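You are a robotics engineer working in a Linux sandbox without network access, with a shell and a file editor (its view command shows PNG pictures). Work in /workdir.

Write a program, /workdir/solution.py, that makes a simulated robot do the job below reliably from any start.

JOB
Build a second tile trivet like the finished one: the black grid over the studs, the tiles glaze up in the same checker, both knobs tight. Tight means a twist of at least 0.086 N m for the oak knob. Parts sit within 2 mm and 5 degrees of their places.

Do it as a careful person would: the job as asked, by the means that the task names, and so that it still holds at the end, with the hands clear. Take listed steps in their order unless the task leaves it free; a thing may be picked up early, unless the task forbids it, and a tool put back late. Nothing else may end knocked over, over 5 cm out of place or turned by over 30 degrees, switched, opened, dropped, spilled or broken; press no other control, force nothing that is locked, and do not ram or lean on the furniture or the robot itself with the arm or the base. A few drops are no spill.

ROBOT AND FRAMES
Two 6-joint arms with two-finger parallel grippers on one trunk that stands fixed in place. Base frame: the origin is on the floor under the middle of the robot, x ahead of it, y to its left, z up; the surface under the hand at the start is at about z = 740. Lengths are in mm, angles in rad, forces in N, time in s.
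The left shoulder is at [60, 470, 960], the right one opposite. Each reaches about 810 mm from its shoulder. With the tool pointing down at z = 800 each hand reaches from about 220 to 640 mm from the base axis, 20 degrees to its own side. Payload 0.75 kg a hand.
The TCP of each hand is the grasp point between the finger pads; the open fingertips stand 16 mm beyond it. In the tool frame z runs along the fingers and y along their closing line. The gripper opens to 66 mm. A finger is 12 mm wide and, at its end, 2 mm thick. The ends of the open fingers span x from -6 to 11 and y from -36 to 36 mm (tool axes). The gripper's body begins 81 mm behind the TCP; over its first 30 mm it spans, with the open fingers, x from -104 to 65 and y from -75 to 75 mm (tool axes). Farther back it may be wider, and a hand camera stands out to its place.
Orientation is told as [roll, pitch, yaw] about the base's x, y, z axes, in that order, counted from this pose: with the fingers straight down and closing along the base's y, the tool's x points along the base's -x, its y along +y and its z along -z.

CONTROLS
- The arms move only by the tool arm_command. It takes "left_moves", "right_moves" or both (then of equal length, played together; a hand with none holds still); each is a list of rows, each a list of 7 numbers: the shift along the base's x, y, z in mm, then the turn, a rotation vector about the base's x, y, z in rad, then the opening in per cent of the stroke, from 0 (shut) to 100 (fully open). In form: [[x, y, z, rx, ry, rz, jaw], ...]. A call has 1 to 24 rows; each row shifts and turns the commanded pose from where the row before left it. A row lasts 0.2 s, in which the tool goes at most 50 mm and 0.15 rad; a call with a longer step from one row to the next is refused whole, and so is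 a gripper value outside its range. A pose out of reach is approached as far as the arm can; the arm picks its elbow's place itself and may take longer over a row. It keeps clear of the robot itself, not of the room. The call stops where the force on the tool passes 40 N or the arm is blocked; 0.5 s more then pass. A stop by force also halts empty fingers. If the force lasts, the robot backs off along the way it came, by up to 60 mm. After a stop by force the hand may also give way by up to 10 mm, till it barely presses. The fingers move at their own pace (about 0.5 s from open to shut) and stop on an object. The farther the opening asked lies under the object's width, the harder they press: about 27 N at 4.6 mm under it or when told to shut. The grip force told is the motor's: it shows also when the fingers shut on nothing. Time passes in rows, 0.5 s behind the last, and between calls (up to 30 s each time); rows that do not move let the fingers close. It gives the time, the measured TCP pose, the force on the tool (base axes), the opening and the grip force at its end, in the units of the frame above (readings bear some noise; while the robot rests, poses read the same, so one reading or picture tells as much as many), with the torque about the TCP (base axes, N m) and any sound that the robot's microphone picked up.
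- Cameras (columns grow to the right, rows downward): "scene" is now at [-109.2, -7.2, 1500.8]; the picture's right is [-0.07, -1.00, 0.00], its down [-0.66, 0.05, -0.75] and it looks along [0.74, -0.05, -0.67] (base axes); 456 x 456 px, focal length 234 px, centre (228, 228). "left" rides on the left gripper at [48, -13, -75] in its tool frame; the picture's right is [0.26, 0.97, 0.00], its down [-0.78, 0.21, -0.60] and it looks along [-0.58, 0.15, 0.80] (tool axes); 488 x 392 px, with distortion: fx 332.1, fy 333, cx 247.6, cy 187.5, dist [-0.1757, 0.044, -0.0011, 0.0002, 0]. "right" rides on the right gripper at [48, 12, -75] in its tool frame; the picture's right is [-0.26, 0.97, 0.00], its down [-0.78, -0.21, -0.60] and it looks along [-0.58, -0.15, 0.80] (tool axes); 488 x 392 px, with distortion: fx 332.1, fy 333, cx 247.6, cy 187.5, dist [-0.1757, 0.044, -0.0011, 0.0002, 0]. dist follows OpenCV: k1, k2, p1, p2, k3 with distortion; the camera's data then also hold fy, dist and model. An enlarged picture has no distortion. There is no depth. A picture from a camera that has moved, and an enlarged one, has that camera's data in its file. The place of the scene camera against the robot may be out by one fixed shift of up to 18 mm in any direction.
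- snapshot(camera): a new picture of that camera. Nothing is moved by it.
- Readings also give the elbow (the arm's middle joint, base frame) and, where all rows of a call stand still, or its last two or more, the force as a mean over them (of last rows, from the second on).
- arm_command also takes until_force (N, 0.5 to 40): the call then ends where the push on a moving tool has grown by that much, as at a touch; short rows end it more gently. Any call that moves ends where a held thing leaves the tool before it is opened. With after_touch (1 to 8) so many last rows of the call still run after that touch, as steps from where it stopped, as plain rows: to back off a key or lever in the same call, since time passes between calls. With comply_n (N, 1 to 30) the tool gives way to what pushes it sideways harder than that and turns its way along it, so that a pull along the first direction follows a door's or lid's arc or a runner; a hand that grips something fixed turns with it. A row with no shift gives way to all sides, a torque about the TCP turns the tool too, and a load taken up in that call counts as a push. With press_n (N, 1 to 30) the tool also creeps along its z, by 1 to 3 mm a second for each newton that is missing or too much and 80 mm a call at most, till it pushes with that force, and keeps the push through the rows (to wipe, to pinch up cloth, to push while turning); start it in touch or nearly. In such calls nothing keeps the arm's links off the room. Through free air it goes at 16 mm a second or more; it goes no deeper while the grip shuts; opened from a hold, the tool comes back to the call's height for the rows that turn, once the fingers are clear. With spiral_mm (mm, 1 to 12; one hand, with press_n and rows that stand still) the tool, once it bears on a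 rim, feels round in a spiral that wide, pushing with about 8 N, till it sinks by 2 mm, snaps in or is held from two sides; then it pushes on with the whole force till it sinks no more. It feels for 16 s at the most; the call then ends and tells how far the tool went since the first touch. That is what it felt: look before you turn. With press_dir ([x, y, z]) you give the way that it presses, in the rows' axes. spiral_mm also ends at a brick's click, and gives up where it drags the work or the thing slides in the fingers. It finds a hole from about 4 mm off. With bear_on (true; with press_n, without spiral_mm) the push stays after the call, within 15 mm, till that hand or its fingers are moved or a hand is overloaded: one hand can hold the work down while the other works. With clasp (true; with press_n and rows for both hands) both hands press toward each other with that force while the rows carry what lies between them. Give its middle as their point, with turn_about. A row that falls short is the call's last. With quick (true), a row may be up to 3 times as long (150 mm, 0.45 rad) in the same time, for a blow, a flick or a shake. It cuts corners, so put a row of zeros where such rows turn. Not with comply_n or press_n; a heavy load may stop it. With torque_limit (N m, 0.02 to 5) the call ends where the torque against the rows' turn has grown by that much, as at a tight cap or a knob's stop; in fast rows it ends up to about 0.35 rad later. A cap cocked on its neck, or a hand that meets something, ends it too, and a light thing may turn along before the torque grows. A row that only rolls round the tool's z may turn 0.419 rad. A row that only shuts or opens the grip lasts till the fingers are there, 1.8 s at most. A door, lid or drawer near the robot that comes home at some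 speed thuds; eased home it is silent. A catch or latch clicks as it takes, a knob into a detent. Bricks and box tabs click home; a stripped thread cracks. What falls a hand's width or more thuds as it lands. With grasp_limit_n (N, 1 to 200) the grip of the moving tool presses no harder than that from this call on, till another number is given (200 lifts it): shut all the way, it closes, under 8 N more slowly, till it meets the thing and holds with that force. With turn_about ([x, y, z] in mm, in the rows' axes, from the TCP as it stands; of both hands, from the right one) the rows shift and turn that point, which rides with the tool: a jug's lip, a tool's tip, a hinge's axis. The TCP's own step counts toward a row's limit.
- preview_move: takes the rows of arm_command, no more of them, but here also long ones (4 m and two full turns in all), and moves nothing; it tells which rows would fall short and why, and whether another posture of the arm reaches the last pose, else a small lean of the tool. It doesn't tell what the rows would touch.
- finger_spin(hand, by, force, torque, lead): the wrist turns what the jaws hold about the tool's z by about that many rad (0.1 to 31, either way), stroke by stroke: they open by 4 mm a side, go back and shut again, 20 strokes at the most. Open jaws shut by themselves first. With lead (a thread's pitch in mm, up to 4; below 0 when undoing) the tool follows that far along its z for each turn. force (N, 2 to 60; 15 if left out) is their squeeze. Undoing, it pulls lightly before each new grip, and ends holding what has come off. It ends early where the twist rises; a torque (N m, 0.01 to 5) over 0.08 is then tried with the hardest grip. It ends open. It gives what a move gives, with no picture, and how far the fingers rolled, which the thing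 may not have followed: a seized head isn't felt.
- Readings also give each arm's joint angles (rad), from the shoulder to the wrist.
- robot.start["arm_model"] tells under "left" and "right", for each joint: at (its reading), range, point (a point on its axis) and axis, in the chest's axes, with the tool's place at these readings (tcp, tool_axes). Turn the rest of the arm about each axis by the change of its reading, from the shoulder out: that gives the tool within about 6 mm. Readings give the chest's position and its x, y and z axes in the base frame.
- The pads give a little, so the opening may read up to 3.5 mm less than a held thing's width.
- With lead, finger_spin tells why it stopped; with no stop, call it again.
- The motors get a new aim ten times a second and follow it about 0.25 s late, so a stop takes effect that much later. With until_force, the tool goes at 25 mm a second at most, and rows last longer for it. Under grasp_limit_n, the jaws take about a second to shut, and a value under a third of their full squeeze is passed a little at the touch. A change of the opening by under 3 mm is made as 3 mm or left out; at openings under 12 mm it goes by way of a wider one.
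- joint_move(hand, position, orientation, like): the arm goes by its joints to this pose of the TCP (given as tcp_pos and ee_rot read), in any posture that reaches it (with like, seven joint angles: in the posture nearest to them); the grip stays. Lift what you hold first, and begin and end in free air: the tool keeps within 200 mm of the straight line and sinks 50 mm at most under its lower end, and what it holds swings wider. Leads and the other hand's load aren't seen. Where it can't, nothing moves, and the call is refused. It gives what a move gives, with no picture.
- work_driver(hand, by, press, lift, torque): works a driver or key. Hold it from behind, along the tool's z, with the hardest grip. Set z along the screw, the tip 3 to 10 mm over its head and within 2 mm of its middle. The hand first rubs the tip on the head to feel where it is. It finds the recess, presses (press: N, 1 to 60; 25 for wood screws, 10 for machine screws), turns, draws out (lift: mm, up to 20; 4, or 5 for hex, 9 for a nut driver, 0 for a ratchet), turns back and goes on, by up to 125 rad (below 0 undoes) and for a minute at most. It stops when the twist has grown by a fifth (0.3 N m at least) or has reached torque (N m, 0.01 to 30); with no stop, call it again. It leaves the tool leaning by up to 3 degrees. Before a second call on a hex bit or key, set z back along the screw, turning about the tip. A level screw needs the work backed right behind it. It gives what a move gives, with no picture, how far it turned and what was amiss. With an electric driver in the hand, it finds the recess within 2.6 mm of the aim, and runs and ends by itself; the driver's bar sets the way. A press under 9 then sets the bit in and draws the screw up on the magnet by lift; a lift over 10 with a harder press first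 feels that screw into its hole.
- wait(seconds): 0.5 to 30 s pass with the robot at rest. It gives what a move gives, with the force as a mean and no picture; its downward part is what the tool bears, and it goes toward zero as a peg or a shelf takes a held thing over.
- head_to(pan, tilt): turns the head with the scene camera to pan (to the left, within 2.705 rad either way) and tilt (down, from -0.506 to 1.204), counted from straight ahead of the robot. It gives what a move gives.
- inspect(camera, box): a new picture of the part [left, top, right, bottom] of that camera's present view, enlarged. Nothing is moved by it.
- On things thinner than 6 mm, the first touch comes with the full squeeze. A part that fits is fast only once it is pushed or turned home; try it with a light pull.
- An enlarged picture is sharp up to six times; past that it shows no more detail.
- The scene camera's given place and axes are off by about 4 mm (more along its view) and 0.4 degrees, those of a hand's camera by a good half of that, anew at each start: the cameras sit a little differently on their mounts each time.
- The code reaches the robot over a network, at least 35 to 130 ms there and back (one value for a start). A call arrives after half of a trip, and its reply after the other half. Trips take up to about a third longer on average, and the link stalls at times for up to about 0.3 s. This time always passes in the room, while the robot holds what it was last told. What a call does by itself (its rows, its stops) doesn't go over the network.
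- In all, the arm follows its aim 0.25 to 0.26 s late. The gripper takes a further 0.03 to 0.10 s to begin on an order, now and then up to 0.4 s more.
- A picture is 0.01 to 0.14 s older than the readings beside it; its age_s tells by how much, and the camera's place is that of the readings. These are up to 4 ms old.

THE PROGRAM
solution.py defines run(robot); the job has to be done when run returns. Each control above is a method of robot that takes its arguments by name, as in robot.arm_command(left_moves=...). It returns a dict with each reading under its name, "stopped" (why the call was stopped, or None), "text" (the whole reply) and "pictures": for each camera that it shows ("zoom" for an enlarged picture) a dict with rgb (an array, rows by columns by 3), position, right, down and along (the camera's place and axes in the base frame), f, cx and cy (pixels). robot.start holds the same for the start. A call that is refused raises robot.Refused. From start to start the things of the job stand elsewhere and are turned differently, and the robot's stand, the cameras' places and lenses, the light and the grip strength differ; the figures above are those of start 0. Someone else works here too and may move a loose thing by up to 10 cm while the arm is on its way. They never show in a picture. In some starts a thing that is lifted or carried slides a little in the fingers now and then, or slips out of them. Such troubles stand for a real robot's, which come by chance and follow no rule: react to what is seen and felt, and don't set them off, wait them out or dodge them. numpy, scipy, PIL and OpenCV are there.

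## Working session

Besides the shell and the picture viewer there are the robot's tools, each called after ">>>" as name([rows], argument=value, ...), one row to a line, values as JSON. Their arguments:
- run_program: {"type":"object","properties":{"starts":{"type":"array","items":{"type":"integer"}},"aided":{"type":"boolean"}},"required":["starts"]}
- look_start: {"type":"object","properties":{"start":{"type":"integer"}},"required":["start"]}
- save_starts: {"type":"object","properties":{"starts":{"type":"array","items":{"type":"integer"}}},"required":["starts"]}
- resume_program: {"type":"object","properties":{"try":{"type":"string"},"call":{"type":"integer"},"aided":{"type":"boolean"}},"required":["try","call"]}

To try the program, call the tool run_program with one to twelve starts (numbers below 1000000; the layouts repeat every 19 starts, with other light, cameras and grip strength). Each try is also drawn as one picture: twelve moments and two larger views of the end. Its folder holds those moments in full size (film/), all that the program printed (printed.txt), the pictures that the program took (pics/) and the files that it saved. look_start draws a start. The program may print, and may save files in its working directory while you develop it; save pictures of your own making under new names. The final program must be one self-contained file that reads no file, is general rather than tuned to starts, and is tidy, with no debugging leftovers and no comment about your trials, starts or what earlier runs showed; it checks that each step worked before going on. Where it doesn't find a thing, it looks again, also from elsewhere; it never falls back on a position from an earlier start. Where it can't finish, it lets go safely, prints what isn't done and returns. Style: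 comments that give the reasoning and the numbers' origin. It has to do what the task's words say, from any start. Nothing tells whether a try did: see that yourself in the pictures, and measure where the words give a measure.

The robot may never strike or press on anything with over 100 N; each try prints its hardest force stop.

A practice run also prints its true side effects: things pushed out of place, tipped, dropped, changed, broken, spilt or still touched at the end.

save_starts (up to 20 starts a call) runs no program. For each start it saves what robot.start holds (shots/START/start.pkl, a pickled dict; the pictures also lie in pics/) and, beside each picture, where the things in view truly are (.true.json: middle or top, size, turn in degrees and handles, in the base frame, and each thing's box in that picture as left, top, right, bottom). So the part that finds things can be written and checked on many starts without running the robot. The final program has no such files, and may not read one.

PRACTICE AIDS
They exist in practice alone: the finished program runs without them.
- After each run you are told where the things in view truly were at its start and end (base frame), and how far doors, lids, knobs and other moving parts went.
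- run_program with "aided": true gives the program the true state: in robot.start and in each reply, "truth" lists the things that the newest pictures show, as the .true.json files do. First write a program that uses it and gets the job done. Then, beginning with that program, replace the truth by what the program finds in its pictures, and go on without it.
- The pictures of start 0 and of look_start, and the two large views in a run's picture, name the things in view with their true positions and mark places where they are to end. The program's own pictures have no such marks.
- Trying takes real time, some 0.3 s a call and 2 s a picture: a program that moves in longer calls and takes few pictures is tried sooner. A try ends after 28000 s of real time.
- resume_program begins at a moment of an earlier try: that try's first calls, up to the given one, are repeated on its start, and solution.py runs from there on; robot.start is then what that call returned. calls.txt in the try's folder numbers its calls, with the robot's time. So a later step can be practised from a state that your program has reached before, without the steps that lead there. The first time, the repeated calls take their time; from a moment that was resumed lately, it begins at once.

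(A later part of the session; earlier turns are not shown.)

```bash
cd /workdir && wc -l dev/*.py && cat dev/h_job.py
```

```text
   100 dev/a_geom.py
   171 dev/b_shapes.py
    33 dev/base.py
   220 dev/c_view.py
   100 dev/d_belief.py
    20 dev/e1.py
    22 dev/e2.py
    30 dev/e3.py
    34 dev/e4.py
    81 dev/e5.py
   287 dev/e_arm.py
   267 dev/f_survey.py
   133 dev/g_grasp.py
   718 dev/h_job.py
    24 dev/kin.py
    63 dev/vis0.py
    32 dev/x_drop.py
    12 dev/x_grid.py
    11 dev/x_knob.py
    12 dev/x_look.py
     1 dev/x_ref.py
    28 dev/x_slide.py
    14 dev/x_tile.py
     3 dev/x_true.py
   132 dev/z_log.py
  2548 total
# ---------------------------------------------------------------- the job

CRUISE = TABLE + 115     # height of an empty hand's TCP on its way; the tallest thing in reach has 66 mm
STUDS = (-STUD_X, STUD_X)
TIGHT = 0.22             # N m at the wrist: the job's 0.086, up to 0.06 of friction in the joint, and a margin
Stock = namedtuple('Stock', 'survey plinth loose')      # the plinth's pose is in the head camera's frame


def on_seat(seat, T, period, shift, turn):
    """Whether a part at T, which looks the same after each turn by period, lies on a seat within these bounds."""
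    local = inv(seat) @ T
    return max(norm(local[:2, 3]), local[2, 3], -local[2, 3] / 2) < shift and max(tilt_of(local), abs(wrap(yaw_of(local), period))) < turn


def close_to(point, parts, reach):
    return any(norm(point - middle_of(part)) < reach for part in parts)


class Job:
    def __init__(self, robot):
        self.robot, self.belief = robot, Belief()
        self.arms = [Arm(robot, self.belief, side) for side in ('left', 'right')]
        self.head = Head(robot, self.belief)
        self.plinth, self.grid, self.pin, self.piece = (Body(self.belief, np.eye(4), np.ones(6), None, shape)
                                                        for shape in (PLINTH_SHAPE, GRID_SHAPE, STUD_SHAPE, None))
        self.survey, self.before = None, None        # the latest survey, and the last before any tile was moved
        self.pattern, self.model = None, None        # each pocket's colour, and the finished trivet's pose
        self.loose, self.sighted = [], []            # the parts still to be built in, and all hints at such parts
        self.doubted, self.searched = [], []         # where a grasp failed, and the looks that found nothing
        self.calibrated, self.held, self.drags = set(), None, 0
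        self.bare, self.filled, self.tight = set(), set(), set()      # pockets whose floor shows; pockets done; studs done

    # ---- what is where

    @property
    def grid_on(self):
        return self.grid.parent is self.plinth

    def seat(self, pocket):
        return pocket_pose(self.grid.pose, pocket)

    def stud(self, x):
        """Where a knob ends up on the stud at x."""
        return self.plinth.pose @ pose((x, 0, PLINTH_TOP + GRID_TOP))

    def fitted(self):
        """The plinth, the grid and the parts that are built in."""
        return ([self.plinth, self.grid]
                + [Sighting(TILE_SHAPES[self.pattern[pocket]], self.seat(pocket), 1) for pocket in self.filled]
                + [Sighting(KNOB_SHAPE, self.stud(x), 1) for x in self.tight])

    def around(self, T):
        """The things that may hide, or be in the way of, a tile or knob at T."""
        return self.fitted()[:2] + [other for other in self.fitted()[2:] + self.loose
                                    if 12 < norm(other.pose[:3, 3] - T[:3, 3]) < 250]

    def set_filled(self, pockets):
        self.filled = set(pockets)
        self.grid.shape = grid_shape(POCKETS - self.filled)

    def find(self, body, guesses, view, others=()):
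        """Start a plate anew from the first of the guesses (pose, sigmas) that the head's picture bears out."""
        def misfit(guess):
            body.put(*guess)
            return 0.05 * guess[1][2] ** 0.5 - body.fit(view, self.head.camera, others)[2]
        guess = cheapest(guesses, misfit)[1]
        if guess is not None:
            body.put(*guess)
        if guess is None or not body.see(view, self.head.camera, others):
            raise Trouble('the plinth or the grid is not to be seen')

    def read_model(self, survey, grids):
        """Read the checker off the finished trivet. Once ours is full too, ours is the nearer one."""
        for T in sorted(grids, key=lambda T: -T[0, 3]):
            seen = {pocket: survey.colour_at(pocket_pose(T, pocket), PLINTH_TOP + 8, 6) for pocket in POCKETS}
            for colours in (('green', 'cream'), ('cream', 'green')):
                pattern = {pocket: colours[sum(pocket) % 2] for pocket in POCKETS}
                if len(seen.items() & pattern.items()) >= 7:
                    self.pattern, self.model = pattern, T
                    return
        if self.pattern is None:
            raise Trouble('the finished trivet is not to be seen')

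    def find_plates(self, survey):
        if self.grid_on:
            self.plinth.loosen(lying(3, 0.03, 0, 0))
            if self.grid.see(survey.view, self.head.camera, self.fitted()):
                return
        grids, plinths = survey.grids(), survey.plinths()[:1]
        if plinths:
            self.find(self.plinth, [(T, lying(6, 0.05)) for T in plinths], survey.view)
        self.read_model(survey, grids)
        grids = [T for T in grids if norm(T[:3, 3] - self.model[:3, 3]) > 60][:1]
        # The grid lies on its rails or on the plinth, unless it has slipped or hangs on the studs.
        self.find(self.grid, [(raised(T, height), sigmas) for T in grids for height, sigmas in
                              ((RAILS, lying(6, 0.05, 0.7)), (5, lying(10, 0.05, 5, 0.1)), (30, lying(10, 0.05, 6, 0.1)))],
                  survey.view, self.fitted()[2:])
        if not plinths:
            below = flat_pose(*self.grid.position[:2], TABLE, yaw_of(self.grid.pose))
            self.find(self.plinth, [(below, lying(3, 0.03)), (below, lying(15, 0.15))], survey.view, [self.grid])
        self.check_grid()

    def check_grid(self):
        """If the grid lies over the studs, it moves with the plinth from now on."""
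        seat = raised(self.plinth.pose, PLINTH_TOP)
        if on_seat(seat, self.grid.pose, np.pi, 5.0, 0.04):
            self.plinth.put(self.plinth.pose, lying(1, 0.01))
            self.grid.put(seat, lying(0.4, 0.003, 0.1, 0.001), self.plinth)
        return self.grid_on

    def take_stock(self):
        for arm in self.arms:
            arm.park()
        survey = self.head.survey()
        if self.survey is None:      # the head camera is up to 18 mm off, till a part of known size places it
            for T in survey.plinths()[:1]:
                self.find(self.plinth, [(T, lying(6, 0.05))], survey.view)
            survey = Survey(survey.view, self.head.camera)
        self.survey = survey
        self.find_plates(survey)
        taken = [(self.model, 45), (self.plinth.pose, 10)]
        self.loose = survey.tiles(taken) + survey.knobs(taken)
        self.sighted = self.loose + [part for part in self.sighted if not close_to(middle_of(part), self.loose, 30)]
        if self.grid_on:
            self.check_pockets(survey)
            self.before = self.before or Stock(survey, inv(self.head.camera.pose) @ self.plinth.pose, list(self.loose))

    def plinth_corners(self):
        return apply(self.plinth.pose, np.vstack(PLINTH_SHAPE.corners) * (1.2, 1.2, 2))

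    def check_tile(self, view, camera, pocket):
        """Whether a tile lies flat in this pocket, and the support for that."""
        seat = self.seat(pocket)
        seen = try_pose(view, camera.pose, TILE_SHAPES[self.pattern[pocket]], seat, lying(2.5, 0.04, 1.5, 0.08), self.around(seat))
        # A seated tile is seen within 1.4 mm and 0.06 rad; one edge left on the pocket's wall tilts it by 0.14 rad.
        return seen.support > 0.7 and on_seat(seat, seen.pose, QUARTER, 2.2, 0.07), seen.support

    def check_pockets(self, survey):
        """See which pockets hold the right tile. Where something lies over one, it counts as it did before."""
        shown = {pocket: survey.colour_at(self.seat(pocket), TILE_TOP, 6) for pocket in POCKETS}
        if set(shown.values()) != {'oak'}:
            view = self.head.look(self.plinth_corners(), 1400)
            self.see_plate(self.head, view, self.grid)
            for pocket in sorted(POCKETS):
                seated, support = self.check_tile(view, self.head.camera, pocket)
                if seated and shown[pocket] == self.pattern[pocket]:
                    self.set_filled(self.filled | {pocket})
                elif (support > 0.85 and not seated) or (support < 0.5 and shown[pocket] == 'oak'):
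                    self.set_filled(self.filled - {pocket})
        self.bare = {pocket for pocket in POCKETS - self.filled if shown[pocket] == 'oak'}

    def sure(self, part):
        """Whether the head's word for a loose part will do. Specks on the table can pass for cream up to 0.75."""
        middle = middle_of(part)
        return (part.support > (0.66 if part.shape is TILE_SHAPES['green'] else 0.8) and tilt_of(part.pose) < 0.1
                and plate_gap(self.plinth.pose, middle) > 35 and all(norm(middle - point) > 20 for point in self.doubted))

    def likely_places(self, shapes):
        """Where parts of these shapes may be, each with a guess at how unlikely that is."""
        places = [(1 - part.support, middle_of(part)) for part in self.sighted if part.shape in shapes]
        shift = self.head.camera.pose @ self.before.plinth @ inv(self.plinth.pose)
        # A part that slipped lies near where it was held last; where one lay before, there is likely nothing now.
        return places + [(0.1 + norm(point - self.piece.position) / 1500 + 0.4 * close_to(point, self.before.loose, 25), point)
                         for point in self.survey.changes(self.before.survey, shift, self.fitted()[2:] + self.loose)]

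    def look_closer(self, shape, point, turn):
        """Look from a hand for a tile or knob that the head saw at a point; None if no new one is there."""
        arm = cheapest(self.arms, lambda arm: norm(point - arm.pivots[1]))[1]
        self.use(arm)
        if not self.face(arm, point, 200, turn, steep=True):
            return None
        view, known = arm.look(), self.fitted() + self.loose
        pictures = [self.survey, Colours(view, arm.camera, self.survey.table_near(point))]

        def judge(seen):
            return plausible(seen if shape is KNOB_SHAPE else glazed(seen, pictures, known), known)

        if plate_gap(self.grid.pose, point) < 60:
            self.see_plate(arm, view, self.grid)
        seen = best_stance(view, arm.camera.pose, shape, stances_of(shape), self.survey.along_ray(point, (11, 25, 39)), known, 7, judge)
        if seen.support < 0.65 or close_to(middle_of(seen), known[2:], 11):
            return None
        self.sighted.append(seen)      # worth another look, if this one doesn't settle it
        return seen if seen.support > 0.82 else None

    def gather(self, shapes, count):
        """Make sure of so many loose parts of these shapes: by the head, else by a hand from above or from aside.

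        It stops after five looks in vain; the next call goes on with other places.
        """
        found = [part for part in self.loose if part.shape in shapes and self.sure(part)][:count]
        self.loose = [part for part in self.loose if part.shape not in shapes] + found
        places = self.likely_places(shapes) if len(found) < count else []
        looks = sorted(((odds + 0.25 * turn, point, turn) for odds, point in places for turn in (0, 1)), key=lambda look: look[0])
        most = len(self.searched) + 5
        for _, point, turn in looks:
            done = close_to(point, found, 20) or any(norm(point - at) < 10 and turn == by for at, by in self.searched)
            if len(found) < count and len(self.searched) < most and not done:
                seen = self.look_closer(shapes[0], point, turn)
                if seen is None:
                    self.searched.append((point, turn))
                else:
                    found.append(seen)
                    self.loose.append(seen)
        return found

    def see_plate(self, arm, view, plate):
        """Place the plinth or the grid by a hand's picture; if it isn't there, look round its place."""
        others = self.around(raised(plate.pose, -30)) + ([self.piece] if self.piece.parent else [])
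        for shift in (0, 5):
            (plate.parent if plate.parent is self.plinth else plate).loosen(lying(shift, shift / 100, 0, 0))
            if plate.see(view, arm.camera, others) or plate.support == OUT_OF_VIEW:
                return
        raise Trouble('the plinth or the grid is not where it was')

    def face(self, arm, point, distance, turn, steep=False):
        """Aim the arm's camera at a point from so far off, if it can. With the fingers down, it looks 36 degrees aslant."""
        def vantage(yaw, tilt):
            T = spun(bearing(point - arm.pivots[1]) + yaw) @ hold_at((0, 0, 0), tilt)
            return pose(T[:3, 3] + point - apply(T @ arm.mount, UP * distance), T[:3, :3])

        options = [vantage(yaw, tilt) for yaw in (turn, -turn) for tilt in (-0.4, -0.2, 0.0, 0.2, 0.4)]
        cost, T = cheapest([raised(T, max(0.0, CRUISE - T[2, 3])) for T in options],
                           lambda T: effort(arm, T, OPEN) - 2 * steep * T[2, 0])
        if cost < np.inf:
            arm.jaw = OPEN
            arm.travel(T, CRUISE)
        return cost < np.inf

    def use(self, arm):
        """Clear the other arm away. Before an arm's first work, two looks at the trivet calibrate it."""
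        for other in self.arms:
            if other is not arm:
                other.park()
        if arm in self.calibrated:
            return
        plate = self.grid if self.grid_on else self.plinth
        for distance, turn in ((340, 0.0), (260, 0.5)):
            if self.face(arm, plate.position, distance, turn):
                self.see_plate(arm, arm.look(calibrate=True), plate)
        self.calibrated.add(arm)

    # ---- taking and leaving things

    def grab(self, arm, body, hold):
        """From above the body: go down, shut the fingers, and check by the opening that they have it."""
        arm.move(raised(body.pose @ hold, 2), 12)
        arm.settle(body.pose @ hold, 1.6, 20, 4)
        arm.grip(0)
        if abs(arm.width - WIDTHS[body.shape]) > 4:
            raise Trouble('the fingers did not get hold of the part')
        self.held = Plan(0, arm, body, hold, body.pose)
        # The fingers centre and square what they grip; only a miss along their pads stays.
        miss = (inv(body.pose @ hold) @ arm.pose)[:3, 3] * (1, 0, 1)
        body.put(arm.pose @ inv(hold @ pose(miss)), [1.0, 0.4, 1.0, 0.015, 0.03 if body is self.grid else 0.012, 0.015], arm)

    def see_held(self, view):
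        """Place the held part in the hand, where it may have slid."""
        arm, body = self.held.arm, self.held.part
        if abs(arm.width - WIDTHS[body.shape]) > 4:
< truncated lines 288-432 >
...al[-1]), 3.0, 100, 2)
        self.release(OPEN)

    # ---- the grid

    def lay_grid(self):
        grid, plinth = self.grid, self.plinth
        plan = plan_carry(self.arms, [Sighting(GRID_SHAPE, grid.pose, 1)], GRID_HOLDS,
                          raised(plinth.pose, PLINTH_TOP), self.loose)
        if plan is None:
            raise Trouble('no arm reaches both the grid and the plinth')
        arm, hold, seat = plan.arm, inv(grid.pose) @ plan.part.pose @ plan.hold, inv(plinth.pose) @ plan.goal
        seat = seat @ inv(plan.part.pose) @ grid.pose
        self.use(arm)
        arm.jaw = opening_for(GRID_SHAPE)
        arm.travel(raised(grid.pose @ hold, 90), CRUISE)
        self.see_plate(arm, arm.look(), grid)
        arm.move(raised(grid.pose @ hold, 25), 15)
        self.see_plate(arm, arm.look(), grid)
        self.grab(arm, grid, hold)
        arm.move(raised(arm.pose, 30), 8)
        T = self.tool_for(raised(plinth.pose @ seat, STUD + 18))
        arm.travel(T, T[2, 3])
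        self.see_from_head(arm)
        self.held = self.held._replace(goal=None)
        if any(self.thread_grid(seat) for _ in range(3)):
            self.swing_grid(seat)
        self.release(14)

    def see_from_head(self, arm):
        """The held grid hides the plinth from the hand; the head sees both in one picture."""
        self.see_held(arm.look())
        view = self.head.look(self.plinth_corners(), 1400)
        into = inv(self.head.camera.pose) @ arm.pose
        view.cover(apply(into, [(x, y, z) for x in (-104, 70) for y in (-75, 75) for z in (-60, -240)]), 4)
        view.cover(apply(into, [(x, y, z) for x in (-25, 25) for y in (-30, 30) for z in (0, -60)]), 4)
        self.plinth.loosen(lying(0.5, 0.003, 0, 0))
        self.grid.see(view, self.head.camera)
        self.see_plate(self.head, view, self.plinth)

    def thread_grid(self, seat):
        """One attempt to lower the held grid over the studs; tells whether at least one of them went in."""
        arm = self.held.arm

        def over(height):
            return self.tool_for(raised(self.plinth.pose @ seat, height))

        arm.move(over(STUD + 5), 6)
        self.see_from_head(arm)
        arm.settle(over(STUD + 3), 0.9, STUD_X)
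        arm.push([over(STUD - 6)], 2)
        if arm.position[2] > over(STUD - 3.5)[2, 3]:
            arm.send([np.zeros(6)] * 2, press_n=5, spiral_mm=4, press_dir=[0, 0, -1])
        self.touched()
        return arm.position[2] < over(STUD - 2.5)[2, 3]

    def swing_grid(self, seat):
        """Let go of the grid, and nudge it to either side with the open fingers in its pockets.

        The holes have half a mm of play, so often just one has its stud. The grid then swings round that
        stud, which takes the other hole over the other stud, and drops by its own weight.
        """
        arm, T = self.held.arm, self.plinth.pose @ seat
        arm.grip(WIDTHS[GRID_SHAPE] + 8)
        middle = self.tool_for(raised(T, 7))
        fingers = apply(inv(T) @ middle, np.vstack([finger_section(arm.jaw, 1, back) for back in (0, 8)]))[:, 1]
        shifts = (POCKET / 2 + 5 - fingers.max(), -POCKET / 2 - 5 - fingers.min(), 0)
        arm.push([middle] + [nudged(middle, np.r_[T[:3, 1] * shift, 0, 0, 0]) for shift in shifts], 2)

    # ---- the tiles and the knobs

    def plan_fetch(self, parts, holds, goal):
        """Where no arm reaches both a part and its goal, the other arm hands it on by setting it down on a tile."""
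        shape, obstacles = parts[0].shape, self.fitted() + self.loose
        plan = plan_carry(self.arms, parts, holds, goal, obstacles)
        if plan is not None and plan.cost < 3.5:
            return plan
        tops = [raised(self.seat(pocket), TILE_TOP) for pocket in self.filled]
        relays = [(plan_carry([giver], parts, KNOB_HOLDS if shape is KNOB_SHAPE else holds, top, obstacles),
                   plan_carry([taker], [Sighting(shape, top, 1)], holds, goal, []))
                  for top in tops for giver, taker in (self.arms, self.arms[::-1])]
        cost, relay = cheapest(relays, lambda pair: pair[0].cost + pair[1].cost if all(pair) else np.inf)
        return relay[0] if cost < (plan.cost if plan else np.inf) else plan

    def fetch(self, parts, holds, plate, place):
        """Take one of these parts so that it can go to a place on the plate; gives that place, turned to suit."""
        def plan_for(parts):
            plan = self.plan_fetch(parts, holds, plate.pose @ place)
            if plan is None:
                raise Trouble('a part is out of reach')
            return plan

        for _ in range(3):
            plan = plan_for([self.approach(plan_for(parts))])
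            goal = inv(plate.pose) @ plan.goal
            self.take(plan)
            plan.arm.move(raised(plan.arm.pose, 30), 10)
            if norm(goal[:3, 3] - place[:3, 3]) < 6:
                return goal
            self.carry(plate, goal, 35)
            self.set_down(plate.pose @ goal)
            parts = [Sighting(self.piece.shape, self.piece.pose, 1)]
            self.loose += parts
        raise Trouble('a part could not be handed on')

    def fill_pockets(self):
        """Clear away the topmost tile that has fallen astray; if there is none, set tile after tile."""
        tiles = self.gather([TILE_SHAPES['cream'], TILE_SHAPES['green']], len(POCKETS - self.filled))
        # On its board, a tile's middle is 16 mm over the table.
        strays = [tile for tile in tiles if not upright(tile) or middle_of(tile)[2] > TABLE + 25
                  or plate_gap(self.plinth.pose, middle_of(tile)) < 15]
        if strays:
            return self.set_aside(max(strays, key=lambda tile: middle_of(tile)[2]))
        while self.filled != POCKETS:
            self.set_tile(*self.next_tile())

    def next_tile(self):
        """Which pocket to fill next, and the tiles to choose from."""
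        for pocket in sorted(self.bare, key=lambda pocket: norm(self.seat(pocket)[:3, 3] - self.arms[0].pivots[1])):
            parts = [part for part in self.loose if part.shape is TILE_SHAPES[self.pattern[pocket]]]
            if parts and self.plan_fetch(parts, TILE_HOLDS, self.seat(pocket)):
                return pocket, parts
        raise Trouble('no tile for a free pocket is in view and in reach')

    def slide_in(self, seat):
        """One attempt to set the held tile into a pocket (its seat in the grid's frame); tells whether it sank.

        The pocket has about 1 mm of play, less than the hand's own scatter. So the tile is dipped in by one
        corner, 5 mm short of the pocket's corner each way, till its side corners bear on the grid. Under that
        light push it slides on till both walls stop it; then it is square, and is levelled and pressed home.
        """
        arm = self.held.arm

        def stage(*place):
            return self.tool_for(dipped(arm, self.grid.pose @ seat, *place))

        arm.move(raised(arm.pose, max(0.0, stage(0, GRID_TOP + 8)[2, 3] - arm.position[2])), 5)
        arm.move(stage(-5, GRID_TOP + 10), 12)
        self.look_over()
        arm.settle(stage(-5, GRID_TOP + 3.5), 1.3)
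        way = arm.way_through([stage(-5, GRID_TOP - 4), stage(2, GRID_TOP - 5), stage(0, -3, 0)], 2)
        self.held = self.held._replace(goal=None)
        arm.follow(way)
        self.touched()
        self.look_over()
        return (inv(self.grid.pose @ seat) @ self.piece.pose)[2, 3] < GRID_TOP - 2

    def set_tile(self, pocket, parts):
        seat = self.fetch(parts, TILE_HOLDS, self.grid, pocket_pose(np.eye(4), pocket))
        arm = self.held.arm
        self.carry(self.grid, seat, 40)
        any(self.slide_in(seat) for _ in range(3))
        self.release(back=70)
        self.bare.remove(pocket)
        self.set_filled(self.filled | {pocket})
        view = arm.look()
        self.see_plate(arm, view, self.grid)
        if not self.check_tile(view, arm.camera, pocket)[0]:
            self.set_filled(self.filled - {pocket})
            raise Trouble('a tile does not lie flat in its pocket')

    def thread_knob(self, seat, shift):
        """One attempt to push the held knob onto its stud; tells whether it sank by the 6 mm of plain bore."""
        arm = self.held.arm

        def over(height):
            return self.tool_for(self.plinth.pose @ seat @ pose(shift + UP * height))

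        arm.move(over(STUD_END + 6), 12)
        self.look_over()
        arm.settle(over(STUD_END + 3), 0.6, 0)
        arm.push([over(0)], 2)
        self.touched()
        self.look_over()
        return (inv(self.plinth.pose @ seat) @ self.piece.pose)[2, 3] < STUD_END - 3

    def regrip(self, T):
        """Open, roll back, and shut on the knob at T again. A few mm off, the fingers find its middle by themselves."""
        arm = self.held.arm
        arm.grip(opening_for(KNOB_SHAPE) - 3)
        arm.roll(-1.6 - arm.wrist)
        goal = T @ SPINNING_HOLD
        goal = pose(goal[:3, 3], rot(UP * (yaw_of(arm.pose) - yaw_of(goal))) @ goal[:3, :3])
        miss = twist_between(arm.pose, goal)
        if norm(miss[:3]) > 3.5 or norm(miss[3:]) > 0.07:
            arm.settle(goal, 1.5, 0, 2)
            arm.relax()
        arm.grip(0)
        if abs(arm.width - WIDTHS[KNOB_SHAPE]) > 5:
            raise Trouble('a knob has come off its stud')

    def tighten(self, x):
        """Screw the held knob down, stroke by stroke, till it resists with the twist asked for."""
        arm, turned = self.held.arm, 0.0
        self.held = self.held._replace(goal=None)
        height = (inv(self.stud(x)) @ self.piece.pose)[2, 3].clip(0, STUD_END - 6)
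        arm.relax()
        askew = twist_between(self.piece.local, inv(SPINNING_HOLD))
        if norm(askew[:2]) > 3 or norm(askew[3:5]) > 0.07:       # it has slid in the fingers
            self.regrip(raised(self.stud(x), height))
        for _ in range(24):      # the thread has a pitch of 1 mm and takes about 35 rad, or 11 strokes
            start = arm.wrist
            if arm.roll(min(3.3, 2.8 - start), torque_limit=0.12) or arm.twist() > 0.12:
                for _ in range(8):      # against a seated knob, each such step adds about 0.15 N m
                    arm.roll(0.04)
                    if arm.twist() > TIGHT:
                        return
            turned += arm.wrist - start
            self.regrip(raised(self.stud(x), max(0.0, height - turned / (2 * np.pi))))
        raise Trouble('a knob does not get tight')

    def put_on(self, knobs, x):
        """Fetch one of the knobs and push it onto the stud at x."""
        seat = self.fetch(knobs, [SPINNING_HOLD], self.plinth, inv(self.plinth.pose) @ self.stud(x))
        view = self.carry(self.plinth, seat, 45)
        # The grid has play on the studs, so the stud itself has to be seen.
        self.pin.put(self.stud(x), np.full(6, 1e-3), self.plinth)
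        self.pin.see(view, self.held.arm.camera, [self.piece])
        if not any(self.thread_knob(seat, 1.5 * shift) for shift in [0 * UP] + SIDES):
            raise Trouble('a knob does not go onto its stud')

    def screw_knob(self):
        """Finish a knob that is on its stud already, or else screw on the next; one that has fallen is stood up first."""
        studs = [x for x in STUDS if x not in self.tight]
        knobs = self.gather([KNOB_SHAPE], len(studs))
        standing = [knob for knob in knobs if tilt_of(knob.pose) < 0.2]
        begun = [(x, knob) for x in studs for knob in standing if norm(knob.pose[:2, 3] - self.stud(x)[:2, 3]) < 7]
        fallen = [knob for knob in knobs if tilt_of(knob.pose) >= 0.2]
        if begun:
            x, knob = begun[0]
            plan = plan_carry(self.arms, [knob], [SPINNING_HOLD], knob.pose, [])
            if plan is None:
                raise Trouble('a stud is out of reach')
            self.take(plan)
        elif fallen:
            return self.set_aside(fallen[0])
        elif standing:
            x = studs[0]
            self.put_on(standing, x)
        else:
            raise Trouble('a knob is not to be seen')
        arm = self.held.arm
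        self.tighten(x)
        self.touched()
        self.release(14, back=50)
        view = arm.look()
        self.see_plate(arm, view, self.grid)
        seen = try_pose(view, arm.camera.pose, KNOB_SHAPE, self.stud(x), lying(1.5, 0.01, 3, 0.01), self.around(self.stud(x)))
        if seen.support < 0.6 or (inv(self.stud(x)) @ seen.pose)[2, 3] > 3:
            raise Trouble('a knob is not down on the grid')
        self.tight.add(x)

    # ---- all of it

    def undone(self):
        """What is left to do, in words."""
        tiles, knobs = len(POCKETS - self.filled), len(STUDS) - len(self.tight)
        return ', '.join(words for words, left in (('the grid is not over the studs', not self.grid_on),
                                                   (f'{tiles} of the tiles not set', tiles),
                                                   (f'{knobs} of the knobs not tight', knobs)) if left)

    def work(self):
        """Look over the table and do the next stage of the job. Tells whether all was found done."""
        self.take_stock()
        if not self.grid_on:
            plan = self.plan_drag() if self.drags < 3 else None
            if plan:
                self.drags += 1
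                self.drag(plan)
            else:
                self.lay_grid()
        elif self.filled != POCKETS:
            self.fill_pockets()
        elif len(self.tight) < len(STUDS):
            self.screw_knob()
        else:
            return True
        return False

    def let_go(self):
        """After a step that failed: put back what is still held, unless it has met the trivet, and open the hands."""
        try:
            if self.held:
                arm, body, home = self.held.arm, self.held.part, self.held.goal
                arm.relax()
                if home is None or abs(arm.width - WIDTHS[body.shape]) > 4:
                    self.release()
                else:
                    arm.travel(self.tool_for(raised(home, 30)), self.tool_for(raised(body.pose, TABLE + 60 - body.position[2]))[2, 3])
                    self.set_down(home)
        except (Trouble, self.robot.Refused):
            pass
        if self.held:
            self.held.part.put(self.held.part.pose, np.ones(6))
            self.held = None
        for arm in self.arms:
            if arm.jaw == 0:
                arm.grip(min(OPEN, arm.width + 10))


def run(robot):
    job, history = Job(robot), []
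    # It gives up once a dozen rounds have ended with the same things left to do.
    while history.count(job.undone()) < 12:
        try:
            if job.work():
                return
        except (Trouble, robot.Refused) as trouble:
            print('Starting over from a new look:', trouble)
            job.let_go()
        history.append(job.undone())
    for arm in job.arms:
        arm.park()
    print('Not done:', job.undone() or 'the last check of the trivet')
```

```bash
cd /workdir && sed -n 212,365p dev/h_job.py
```

```text
            if plate.see(view, arm.camera, others) or plate.support == OUT_OF_VIEW:
                return
        raise Trouble('the plinth or the grid is not where it was')

    def face(self, arm, point, distance, turn, steep=False):
        """Aim the arm's camera at a point from so far off, if it can. With the fingers down, it looks 36 degrees aslant."""
        def vantage(yaw, tilt):
            T = spun(bearing(point - arm.pivots[1]) + yaw) @ hold_at((0, 0, 0), tilt)
            return pose(T[:3, 3] + point - apply(T @ arm.mount, UP * distance), T[:3, :3])

        options = [vantage(yaw, tilt) for yaw in (turn, -turn) for tilt in (-0.4, -0.2, 0.0, 0.2, 0.4)]
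        cost, T = cheapest([raised(T, max(0.0, CRUISE - T[2, 3])) for T in options],
                           lambda T: effort(arm, T, OPEN) - 2 * steep * T[2, 0])
        if cost < np.inf:
            arm.jaw = OPEN
            arm.travel(T, CRUISE)
        return cost < np.inf

    def use(self, arm):
        """Clear the other arm away. Before an arm's first work, two looks at the trivet calibrate it."""
        for other in self.arms:
            if other is not arm:
                other.park()
        if arm in self.calibrated:
            return
        plate = self.grid if self.grid_on else self.plinth
        for distance, turn in ((340, 0.0), (260, 0.5)):
            if self.face(arm, plate.position, distance, turn):
                self.see_plate(arm, arm.look(calibrate=True), plate)
        self.calibrated.add(arm)

    # ---- taking and leaving things

    def grab(self, arm, body, hold):
        """From above the body: go down, shut the fingers, and check by the opening that they have it."""
        arm.move(raised(body.pose @ hold, 2), 12)
        arm.settle(body.pose @ hold, 1.6, 20, 4)
        arm.grip(0)
        if abs(arm.width - WIDTHS[body.shape]) > 4:
            raise Trouble('the fingers did not get hold of the part')
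        self.held = Plan(0, arm, body, hold, body.pose)
        # The fingers centre and square what they grip; only a miss along their pads stays.
        miss = (inv(body.pose @ hold) @ arm.pose)[:3, 3] * (1, 0, 1)
        body.put(arm.pose @ inv(hold @ pose(miss)), [1.0, 0.4, 1.0, 0.015, 0.03 if body is self.grid else 0.012, 0.015], arm)

    def see_held(self, view):
        """Place the held part in the hand, where it may have slid."""
        arm, body = self.held.arm, self.held.part
        if abs(arm.width - WIDTHS[body.shape]) > 4:
            raise Trouble('the part has slipped out of the fingers')
        # Seen face-on, a part's tilt shows only weakly: it counts as turned only if that fits clearly better.
        body.loosen([0.8, 0.2, 0.8, 0.003, 0.006, 0.003])
        firm, cov = body.fit(view, arm.camera)[2], self.belief.cov.copy()
        if firm < 0.8:
            body.loosen([4, 0.5, 4, 0.03, 0.15, 0.03])
            if body.fit(view, arm.camera)[2] < firm + 0.1:
                self.belief.cov = cov
        if not body.see(view, arm.camera, needed=0.45):
            raise Trouble('the part is not to be seen between the fingers')

    def tool_for(self, T):
        """The tool's pose that brings the held part to T."""
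        return T @ inv(self.held.part.local)

    def release(self, room=8.0, back=0.0):
        """Open the fingers by so many mm, lift the hand clear, and stand back by so many mm to look."""
        arm, body = self.held.arm, self.held.part
        arm.grip(min(OPEN, WIDTHS[body.shape] + room))
        body.put(body.pose, [2, 2, 2, 0.03, 0.03, 0.03])
        self.held = None
        arm.arrive(arm.way_through([raised(arm.pose, 28), arm.stood_back(raised(arm.pose, 45), back)], 15))

    def set_down(self, T):
        """Lower the held part till it stands at T, and leave it there."""
        arm = self.held.arm
        arm.move(self.tool_for(raised(T, 6)), 15)
        arm.settle(self.tool_for(raised(T, 4)), 2.0, 20, 3)
        arm.push([self.tool_for(raised(T, -2))], 3)
        self.release(14)

    def approach(self, plan):
        """Go over the part of a plan and look at it from the hand; gives what is seen there."""
        arm, part = plan.arm, plan.part
        self.use(arm)
        arm.jaw = opening_for(part.shape)
        # From straight above, a part shows no sides and lies at the picture's rim; so the hand stands back.
        arm.travel(arm.stood_back(raised(part.pose @ plan.hold, 70), 35), CRUISE)
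        seen = best_stance(arm.look(), arm.camera.pose, part.shape, stances_of(part.shape), [middle_of(part)], self.around(part.pose))
        if seen.support < 0.6 or not upright(seen):
            self.doubted.append(middle_of(part))
            raise Trouble('a part is not where it was')
        self.loose = [other for other in self.loose if norm(middle_of(other) - middle_of(part)) > 12] + [seen]
        return seen

    def take(self, plan):
        """Grip the tile or knob of a plan."""
        arm, part, piece = plan.arm, plan.part, self.piece
        self.use(arm)
        arm.jaw = opening_for(part.shape)
        self.loose = [other for other in self.loose if norm(middle_of(other) - middle_of(part)) > 1]
        piece.shape = part.shape
        piece.put(part.pose, lying(3, 0.04, 2, 0.004 if tilt_of(part.pose) < 0.03 else 0.1))
        way = twist_between(arm.pose, part.pose @ plan.hold)
        if norm(way[:2]) > 60 or norm(way[3:]) > 0.3:
            arm.travel(raised(part.pose @ plan.hold, 70), CRUISE)
        # The last look is from just over the part, in case it has been moved in the meantime.
        arm.move(raised(part.pose @ plan.hold, 26), 15)
        self.doubted.append(middle_of(part))
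        if not piece.see(arm.look(), arm.camera, self.around(part.pose)):
            raise Trouble('a part is not where it was')
        self.grab(arm, piece, plan.hold)
        self.doubted.pop()
        self.sighted, self.searched = [other for other in self.sighted if not close_to(middle_of(other), [part], 25)], []

    def set_aside(self, part):
        """Take a part that has fallen, and stand it on bare table, as near to upright as one grasp can."""
        plinth = self.plinth.pose
        tiles = [other for other in self.loose if other.shape is not KNOB_SHAPE]
        room = np.minimum.reduce([self.survey.room(plinth, tiles), plate_gap(plinth, PLAN), PLAN[..., 0] - self.survey.edge])
        plan = plan_turn(self.arms, part, np.float32(room), self.fitted() + self.loose)
        if plan is None:
            raise Trouble('a part lies where no hand gets at it')
        self.take(plan)
        arm = plan.arm
        arm.move(raised(arm.pose, max(25, TABLE + 80 - middle_of(part)[2])), 10)
        T = self.tool_for(raised(plan.goal, 55))
        arm.travel(T, T[2, 3])
        self.see_held(arm.look())
        self.set_down(plan.goal)

    def carry(self, plate, place, height):
        """Carry the held part low, so that it would not fall far, to so high over a place on the plate."""
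        T = self.tool_for(raised(plate.pose @ place, height))
        self.held.arm.travel(T, T[2, 3])
        return self.look_over()

    def look_over(self):
        """Place both the held part and the trivet by one picture, so that the arm's errors drop out."""
        view = self.held.arm.look()
        self.see_held(view)
        self.see_plate(self.held.arm, view, self.grid)
        return view

    def touched(self):
        """The trivet slides at a few newtons, and the grid has some play on the studs."""
        self.plinth.loosen(lying(2, 0.02, 0, 0))
        self.grid.loosen(lying(0.3, 0.002, 0, 0))

    # ---- the plinth

    def plan_drag(self):
        """Where the plinth has to go for the arms to reach all of it from above, and by which way."""
        room = np.float32(np.minimum(self.survey.room(self.plinth.pose, self.loose), PLAN[..., 0] - self.survey.edge + 4))
        rim = np.vstack([PLINTH_SHAPE.samples[::3, :3], *PLINTH_SHAPE.corners])
```

```bash
cd /workdir && cat dev/e_arm.py
```

```text
# ---------------------------------------------------------------- an arm

JOINTS = [0, 1, 3, 4, 5, 6]     # the readings list a seventh joint that never moves
OPEN, WRIST = 66.0, 200.0       # the jaws' stroke; from the wrist's middle to the TCP
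# Friction lets each motor's aim move by about so much (rad) to either side before its joint follows.
PLAY = np.array([2.5, 11.0, 7.0, 1.5, 1.5, 1.5]) / 1000
# Mid-way through that play, the aim lies about so far from the joint, which the arm's weight pulls down.
SAG = np.array([0.0, -15.0, -6.0, 0.0, 0.0, 0.0]) / 1000
# The share of a joint's error (rad) that changes with the posture.
PASSING = np.array([1.5, 2.5, 2.5, 3.0, 3.0, 3.0]) / 1000


class Trouble(Exception):
    """A step did not work."""


class Arm:
    """One arm with its gripper and camera. Poses are true ones, as far as the filter knows them."""

    def __init__(self, robot, belief, side):
        self.robot, self.belief, self.side = robot, belief, side
        model, chest = robot.start['arm_model'][side], np.array(robot.start['chest position'])
        self.zero, self.limits = np.array(model['at'])[JOINTS], np.array(model['range'])[JOINTS]
        self.pivots, self.axes = np.array(model['point'])[JOINTS] + chest, unit(np.array(model['axis'])[JOINTS])
        self.home = pose(model['tcp'] + chest, square_up(np.array(model['tool_axes']).T))
        self.sense = np.sign(self.axes[5] @ self.home[:3, 2])       # the two arms mirror each other
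        self.steady, self.passing = np.zeros(6), np.zeros(6)
        self.span = belief.add(self, np.r_[[0.03] * 6, PASSING])
        self.joints = self.zero
        # The elbow is kept 0.4 rad short of straight, and the wrist bent, away from the singular postures.
        self.usable = self.limits + (0.1, -0.1)
        self.usable[1, 1] += 0.06
        self.usable[2, 0], self.usable[4, 0] = 0.6, 0.25
        self.read(robot.start)
        self.aim, self.heading = self.joints.copy(), np.zeros(6)
        self.sag = SAG
        self.jaw = OPEN
        self.mount = inv(self.reading) @ View(robot.start['pictures'][side]).told
        self.camera = Body(belief, self.mount, [2.0] * 3 + [0.003] * 3, self)

    # ---- kinematics

    def forward(self, joints):
        """The tool's pose, and its twist for a turn of each joint."""
        T, axes, pivots = np.eye(4), [], []
        for axis, pivot, turn in zip(self.axes, self.pivots, rot(self.axes * (joints - self.zero)[:, None])):
            axes.append(T[:3, :3] @ axis)
            pivots.append(apply(T, pivot))
            T = T @ pose(pivot - turn @ pivot, turn)
        T = T @ self.home
        return T, np.hstack([np.cross(axes, T[:3, 3] - pivots), axes]).T

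    def inverse(self, T, near):
        """The joints next to near that bring the tool to T; None where there are none."""
        joints = np.array(near, float)
        for _ in range(40):
            at, slope = self.forward(joints)
            step = np.linalg.lstsq(slope, twist_between(at, T), rcond=1e-7)[0]
            joints += step * min(1.0, 0.4 / max(abs(step).max(), 1e-12))
            if abs(step).max() < 1e-5:
                return joints if norm(twist_between(at, T)) < 0.1 else None
        return None

    def posture(self, T):
        """The readings at which the tool truly stands at T, elbow up; None where it can't."""
        wrist = apply(T, -WRIST * UP) - self.pivots[1]
        if norm(wrist) > 600:
            return None
        seed = self.zero.copy()
        seed[0] += self.axes[0, 2] * wrap(bearing(wrist) - bearing(self.pivots[4] - self.pivots[1]))
        at, slope = self.forward(seed)
        seed[5] += slope[5, 5] * wrap(bearing(T[:3, 1]) - bearing(at[:3, 1]))
        joints = self.inverse(T, seed)
        if joints is None:
            return None
        joints = wrap(joints - self.offsets)
        return joints if self.margins(joints).min() > 0 else None

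    def margins(self, joints):
        return np.minimum(joints - self.usable[:, 0], self.usable[:, 1] - joints)

    def strain(self, *poses):
        """How awkward the worst of these poses is: near 0 with room to spare, 1 at a limit."""
        worst = 0.0
        for T in poses:
            joints = self.posture(T)
            if joints is None:
                return np.inf
            worst = max(worst, np.exp(-self.margins(joints) / 0.15).sum())
        return worst

    def stood_back(self, T, distance):
        """T shifted toward the camera's side, so that the camera looks at T's place slantwise; less far if need be."""
        back = unit(T[:3, 0] * (1, 1, 0))
        options = [nudged(T, np.r_[back * distance * share, 0, 0, 0]) for share in (1.0, 0.7, 0.4)]
        return next((T for T in options if self.strain(T) < 0.8), T)

    # ---- as a frame in the filter

    @property
    def offsets(self):
        return self.steady + self.passing

    @property
    def pose(self):
        return self.forward(self.joints + self.offsets)[0]

    @property
    def position(self):
        return self.pose[:3, 3]

    def correct(self, errors):
        self.steady, self.passing = self.steady + errors[:6], self.passing + errors[6:]

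    def motion(self):
        T, slope = self.forward(self.joints + self.offsets)
        slope[:3] += skew(T[:3, 3]) @ slope[3:]
        motion = np.zeros((6, len(self.belief.cov)))
        motion[:, self.span] = np.hstack([slope, slope])
        return motion

    # ---- readings and pictures

    def read(self, reply):
        side = self.side
        self.width, self.force = reply[side + '_width'], np.array(reply[side + '_ft_force'])
        self.moment = np.array(reply[side + '_moment'])
        axes = Rotation.from_euler('xyz', reply[side + '_ee_rot']).as_matrix() @ FINGERS_DOWN
        self.take_reading(pose(reply[side + '_tcp_pos'], axes), np.array(reply[side + '_joint angles'])[JOINTS])

    def take_reading(self, T, rough):
        # The pose is told more finely than the joints are.
        joints = self.inverse(T, rough)
        joints = rough if joints is None else joints
        way = norm(joints - self.joints)
        keep = np.exp(-way / 0.8 - 0.04 * min(1.0, way / 0.003))
        self.passing *= keep
        self.belief.blur(slice(self.span.start + 6, self.span.stop), PASSING * np.sqrt(1 - keep ** 2), keep)
        self.reading, self.joints = T, joints

    def look(self, calibrate=False):
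        """A new picture, less what the fingers cover. To calibrate, the fingers place the camera first."""
        view = View(self.robot.snapshot(camera=self.side)['pictures'][self.side])
        self.take_reading(view.told @ inv(self.mount), self.joints)
        if calibrate:
            T, slope = self.belief.relation(self.camera, self)
            fitted, cov, support = match(view, fingers_shape(self.width), T, slope @ self.belief.cov @ slope.T, [])
            if support > 0.6:
                self.belief.measure(self.camera, self, fitted, cov)
        for side in (-1, 1):
            finger = [finger_section(self.width, side, back) for back in (0, 15, 30, 45, 55, 62)]
            knuckle = [(x, side * (self.width / 2 + y), z) for x in (-25, 0, 27) for y in (4, 20, 45)
                       for z in (-30, -50)]
            for corners in (np.vstack(finger), knuckle):
                view.cover(apply(inv(self.camera.local), corners), 4)
        return view

    # ---- moving

    def send(self, twists, **options):
        """One call of the arm. Gives why it stopped, if it did."""
        rows = [[*map(float, twist), 100 * self.jaw / OPEN] for twist in twists]
        reply = self.robot.arm_command(**{self.side + '_moves': rows}, **options)
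        self.read(reply)
        if reply['stopped'] or 'press_n' in options:       # then the robot has set the motors' aim by itself
            self.aim, self.heading = self.joints + self.sag, np.zeros(6)
        return reply['stopped']

    def steer(self, aims, **options):
        """Take the motors' aim through these postures, a row each. Gives why it stopped, if it did."""
        poses = [self.forward(aim)[0] for aim in [self.aim, *aims]]
        rows = [twist_between(a, b) for a, b in zip(poses, poses[1:])]
        self.aim = aims[-1]
        stops = (self.send(rows[first:first + 24], **options) for first in range(0, len(rows), 24))
        return next(filter(None, stops), None)

    def follow(self, way):
        """Run through postures. The aim leads each joint by its play, whichever way it turns."""
        aims, last = [], self.joints
        for joints in way:
            turning = abs(joints - last) > (0.0015 if len(way) == 1 else 0.0003)
            self.heading = np.where(turning, np.sign(joints - last), self.heading)
            lead = self.sag + self.heading * PLAY
            if not aims:
                aims.append(np.where(turning, last + lead, self.aim))
            aims.append(np.where(turning, joints + lead, aims[-1]))
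            last = np.where(turning, joints, last)
        stopped = self.steer(aims)
        if stopped:
            raise Trouble(f'the {self.side} arm stopped: {stopped}')

    def way_through(self, poses, pace):
        """Postures along straight lines through these poses, so many mm (or 1/300 rad) a row."""
        way, start, joints = [], self.pose, self.joints + self.offsets
        for T in poses:
            twist = twist_between(start, T)
            count = int(max(norm(twist[:3]), 300 * norm(twist[3:])) / pace) + 1
            for k in range(count):
                joints = self.inverse(nudged(start, twist * (k + 1) / count), joints)
                if joints is None or self.margins(joints - self.offsets).min() < -0.25:
                    raise Trouble(f'the {self.side} arm does not reach')
                way.append(joints - self.offsets)
            start = T
        return way

    def push(self, poses, pace):
        """Go through poses that may lie inside things: the soft joints then press with 1.4 N a mm."""
        self.follow(self.way_through(poses, pace))

    def arrive(self, way):
        """Follow a way through free air, and learn from the miss how far the joints sag here."""
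        moved = abs(way[-1] - self.joints) > 0.0015
        self.follow(way)
        self.sag = np.clip(self.sag + 0.6 * moved * (way[-1] - self.joints), -0.05, 0.05)

    def move(self, T, pace=25.0):
        self.arrive(self.way_through([T], pace))

    def settle(self, T, within, lever=40.0, tries=6):
        """Move to T again and again, till points so far from the fingers are within so many mm."""
        for attempt in range(tries + 1):
            miss = twist_between(self.pose @ pose(FINGERTIP), T @ pose(FINGERTIP))
            if max(norm(miss[:2]) + lever * abs(miss[5]), abs(miss[2]) / 1.5) < within:
                return True
            if attempt < tries:
                self.move(T, 12.0)
                if self.force[2] > 20:      # friction alone shows as 8 N at the most
                    raise Trouble('the hand has come down on something')
        return False

    def travel(self, T, height):
        """Rise till the TCP is at this height, swing over by the joints, and end at T or right above it."""
        here, goal = self.pose, raised(T, max(0.0, height - T[2, 3]))
        start, end = raised(here, max(0.0, height - here[2, 3])), self.posture(goal)
        if end is None:
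            raise Trouble(f'the {self.side} arm does not reach')
        way = self.way_through([start], 20.0)
        first = way[-1]
        sweep = self.forward(first)[1] @ (end - first)
        count = int(max(norm(sweep[:3]) / 22, norm(goal[:3, 3] - start[:3, 3]) / 22, abs(end - first).sum() / 0.11)) + 1
        for share in np.arange(1, count + 1) / count:
            joints = first + share * (end - first) + self.offsets
            at = self.forward(joints)[0]
            level = self.inverse(raised(at, (1 - share) * start[2, 3] + share * goal[2, 3] - at[2, 3]), joints)
            way.append((joints if level is None else level) - self.offsets)
        self.arrive(way)

    @property
    def wrist(self):
        """How far the last joint is turned, counted about the tool's z."""
        return self.sense * self.joints[5]

    def roll(self, angle, **options):
        """Turn the last joint alone, by 0.145 rad a row at the most. Gives why it stopped, if it did."""
        turn = np.r_[np.zeros(5), self.sense * angle]
        return self.steer(np.linspace(self.aim, self.aim + turn, int(abs(angle) / 0.145) + 2)[1:], **options)

    def twist(self):
        """The torque of the last joint (N m), as a mean of a few readings."""
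        readings = []
        for _ in range(3):
            self.read(self.robot.wait(seconds=0.5))
            readings.append(-self.moment @ self.reading[:3, 2])
        return np.mean(readings)

    def grip(self, opening):
        self.jaw = opening
        self.send([np.zeros(6)])

    def relax(self):
        """Take back whatever push the motors' aim still holds."""
        self.heading = np.zeros(6)
        self.steer(np.linspace(self.aim, self.joints + self.sag, 3)[1:])

    def park(self):
        """Go up, and then to the arm's own side, out of the head camera's way."""
        spot = pose((300, np.sign(self.pivots[0, 1]) * 450, 1100), FINGERS_DOWN)
        if self.reading[2, 3] < TABLE + 150:
            self.send([np.r_[UP * 25, 0, 0, 0]] * int((TABLE + 175 - self.reading[2, 3]) / 25))
        if norm(self.reading[:3, 3] - spot[:3, 3]) > 30:
            like = np.zeros(7)
            like[JOINTS] = self.posture(spot)
            self.read(self.robot.joint_move(hand=self.side, position=spot[:3, 3].tolist(),
                                            orientation=[0.0, 0.0, 0.0], like=like.tolist()))
            self.aim, self.heading, self.sag = self.inverse(spot, self.joints), np.zeros(6), SAG
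```

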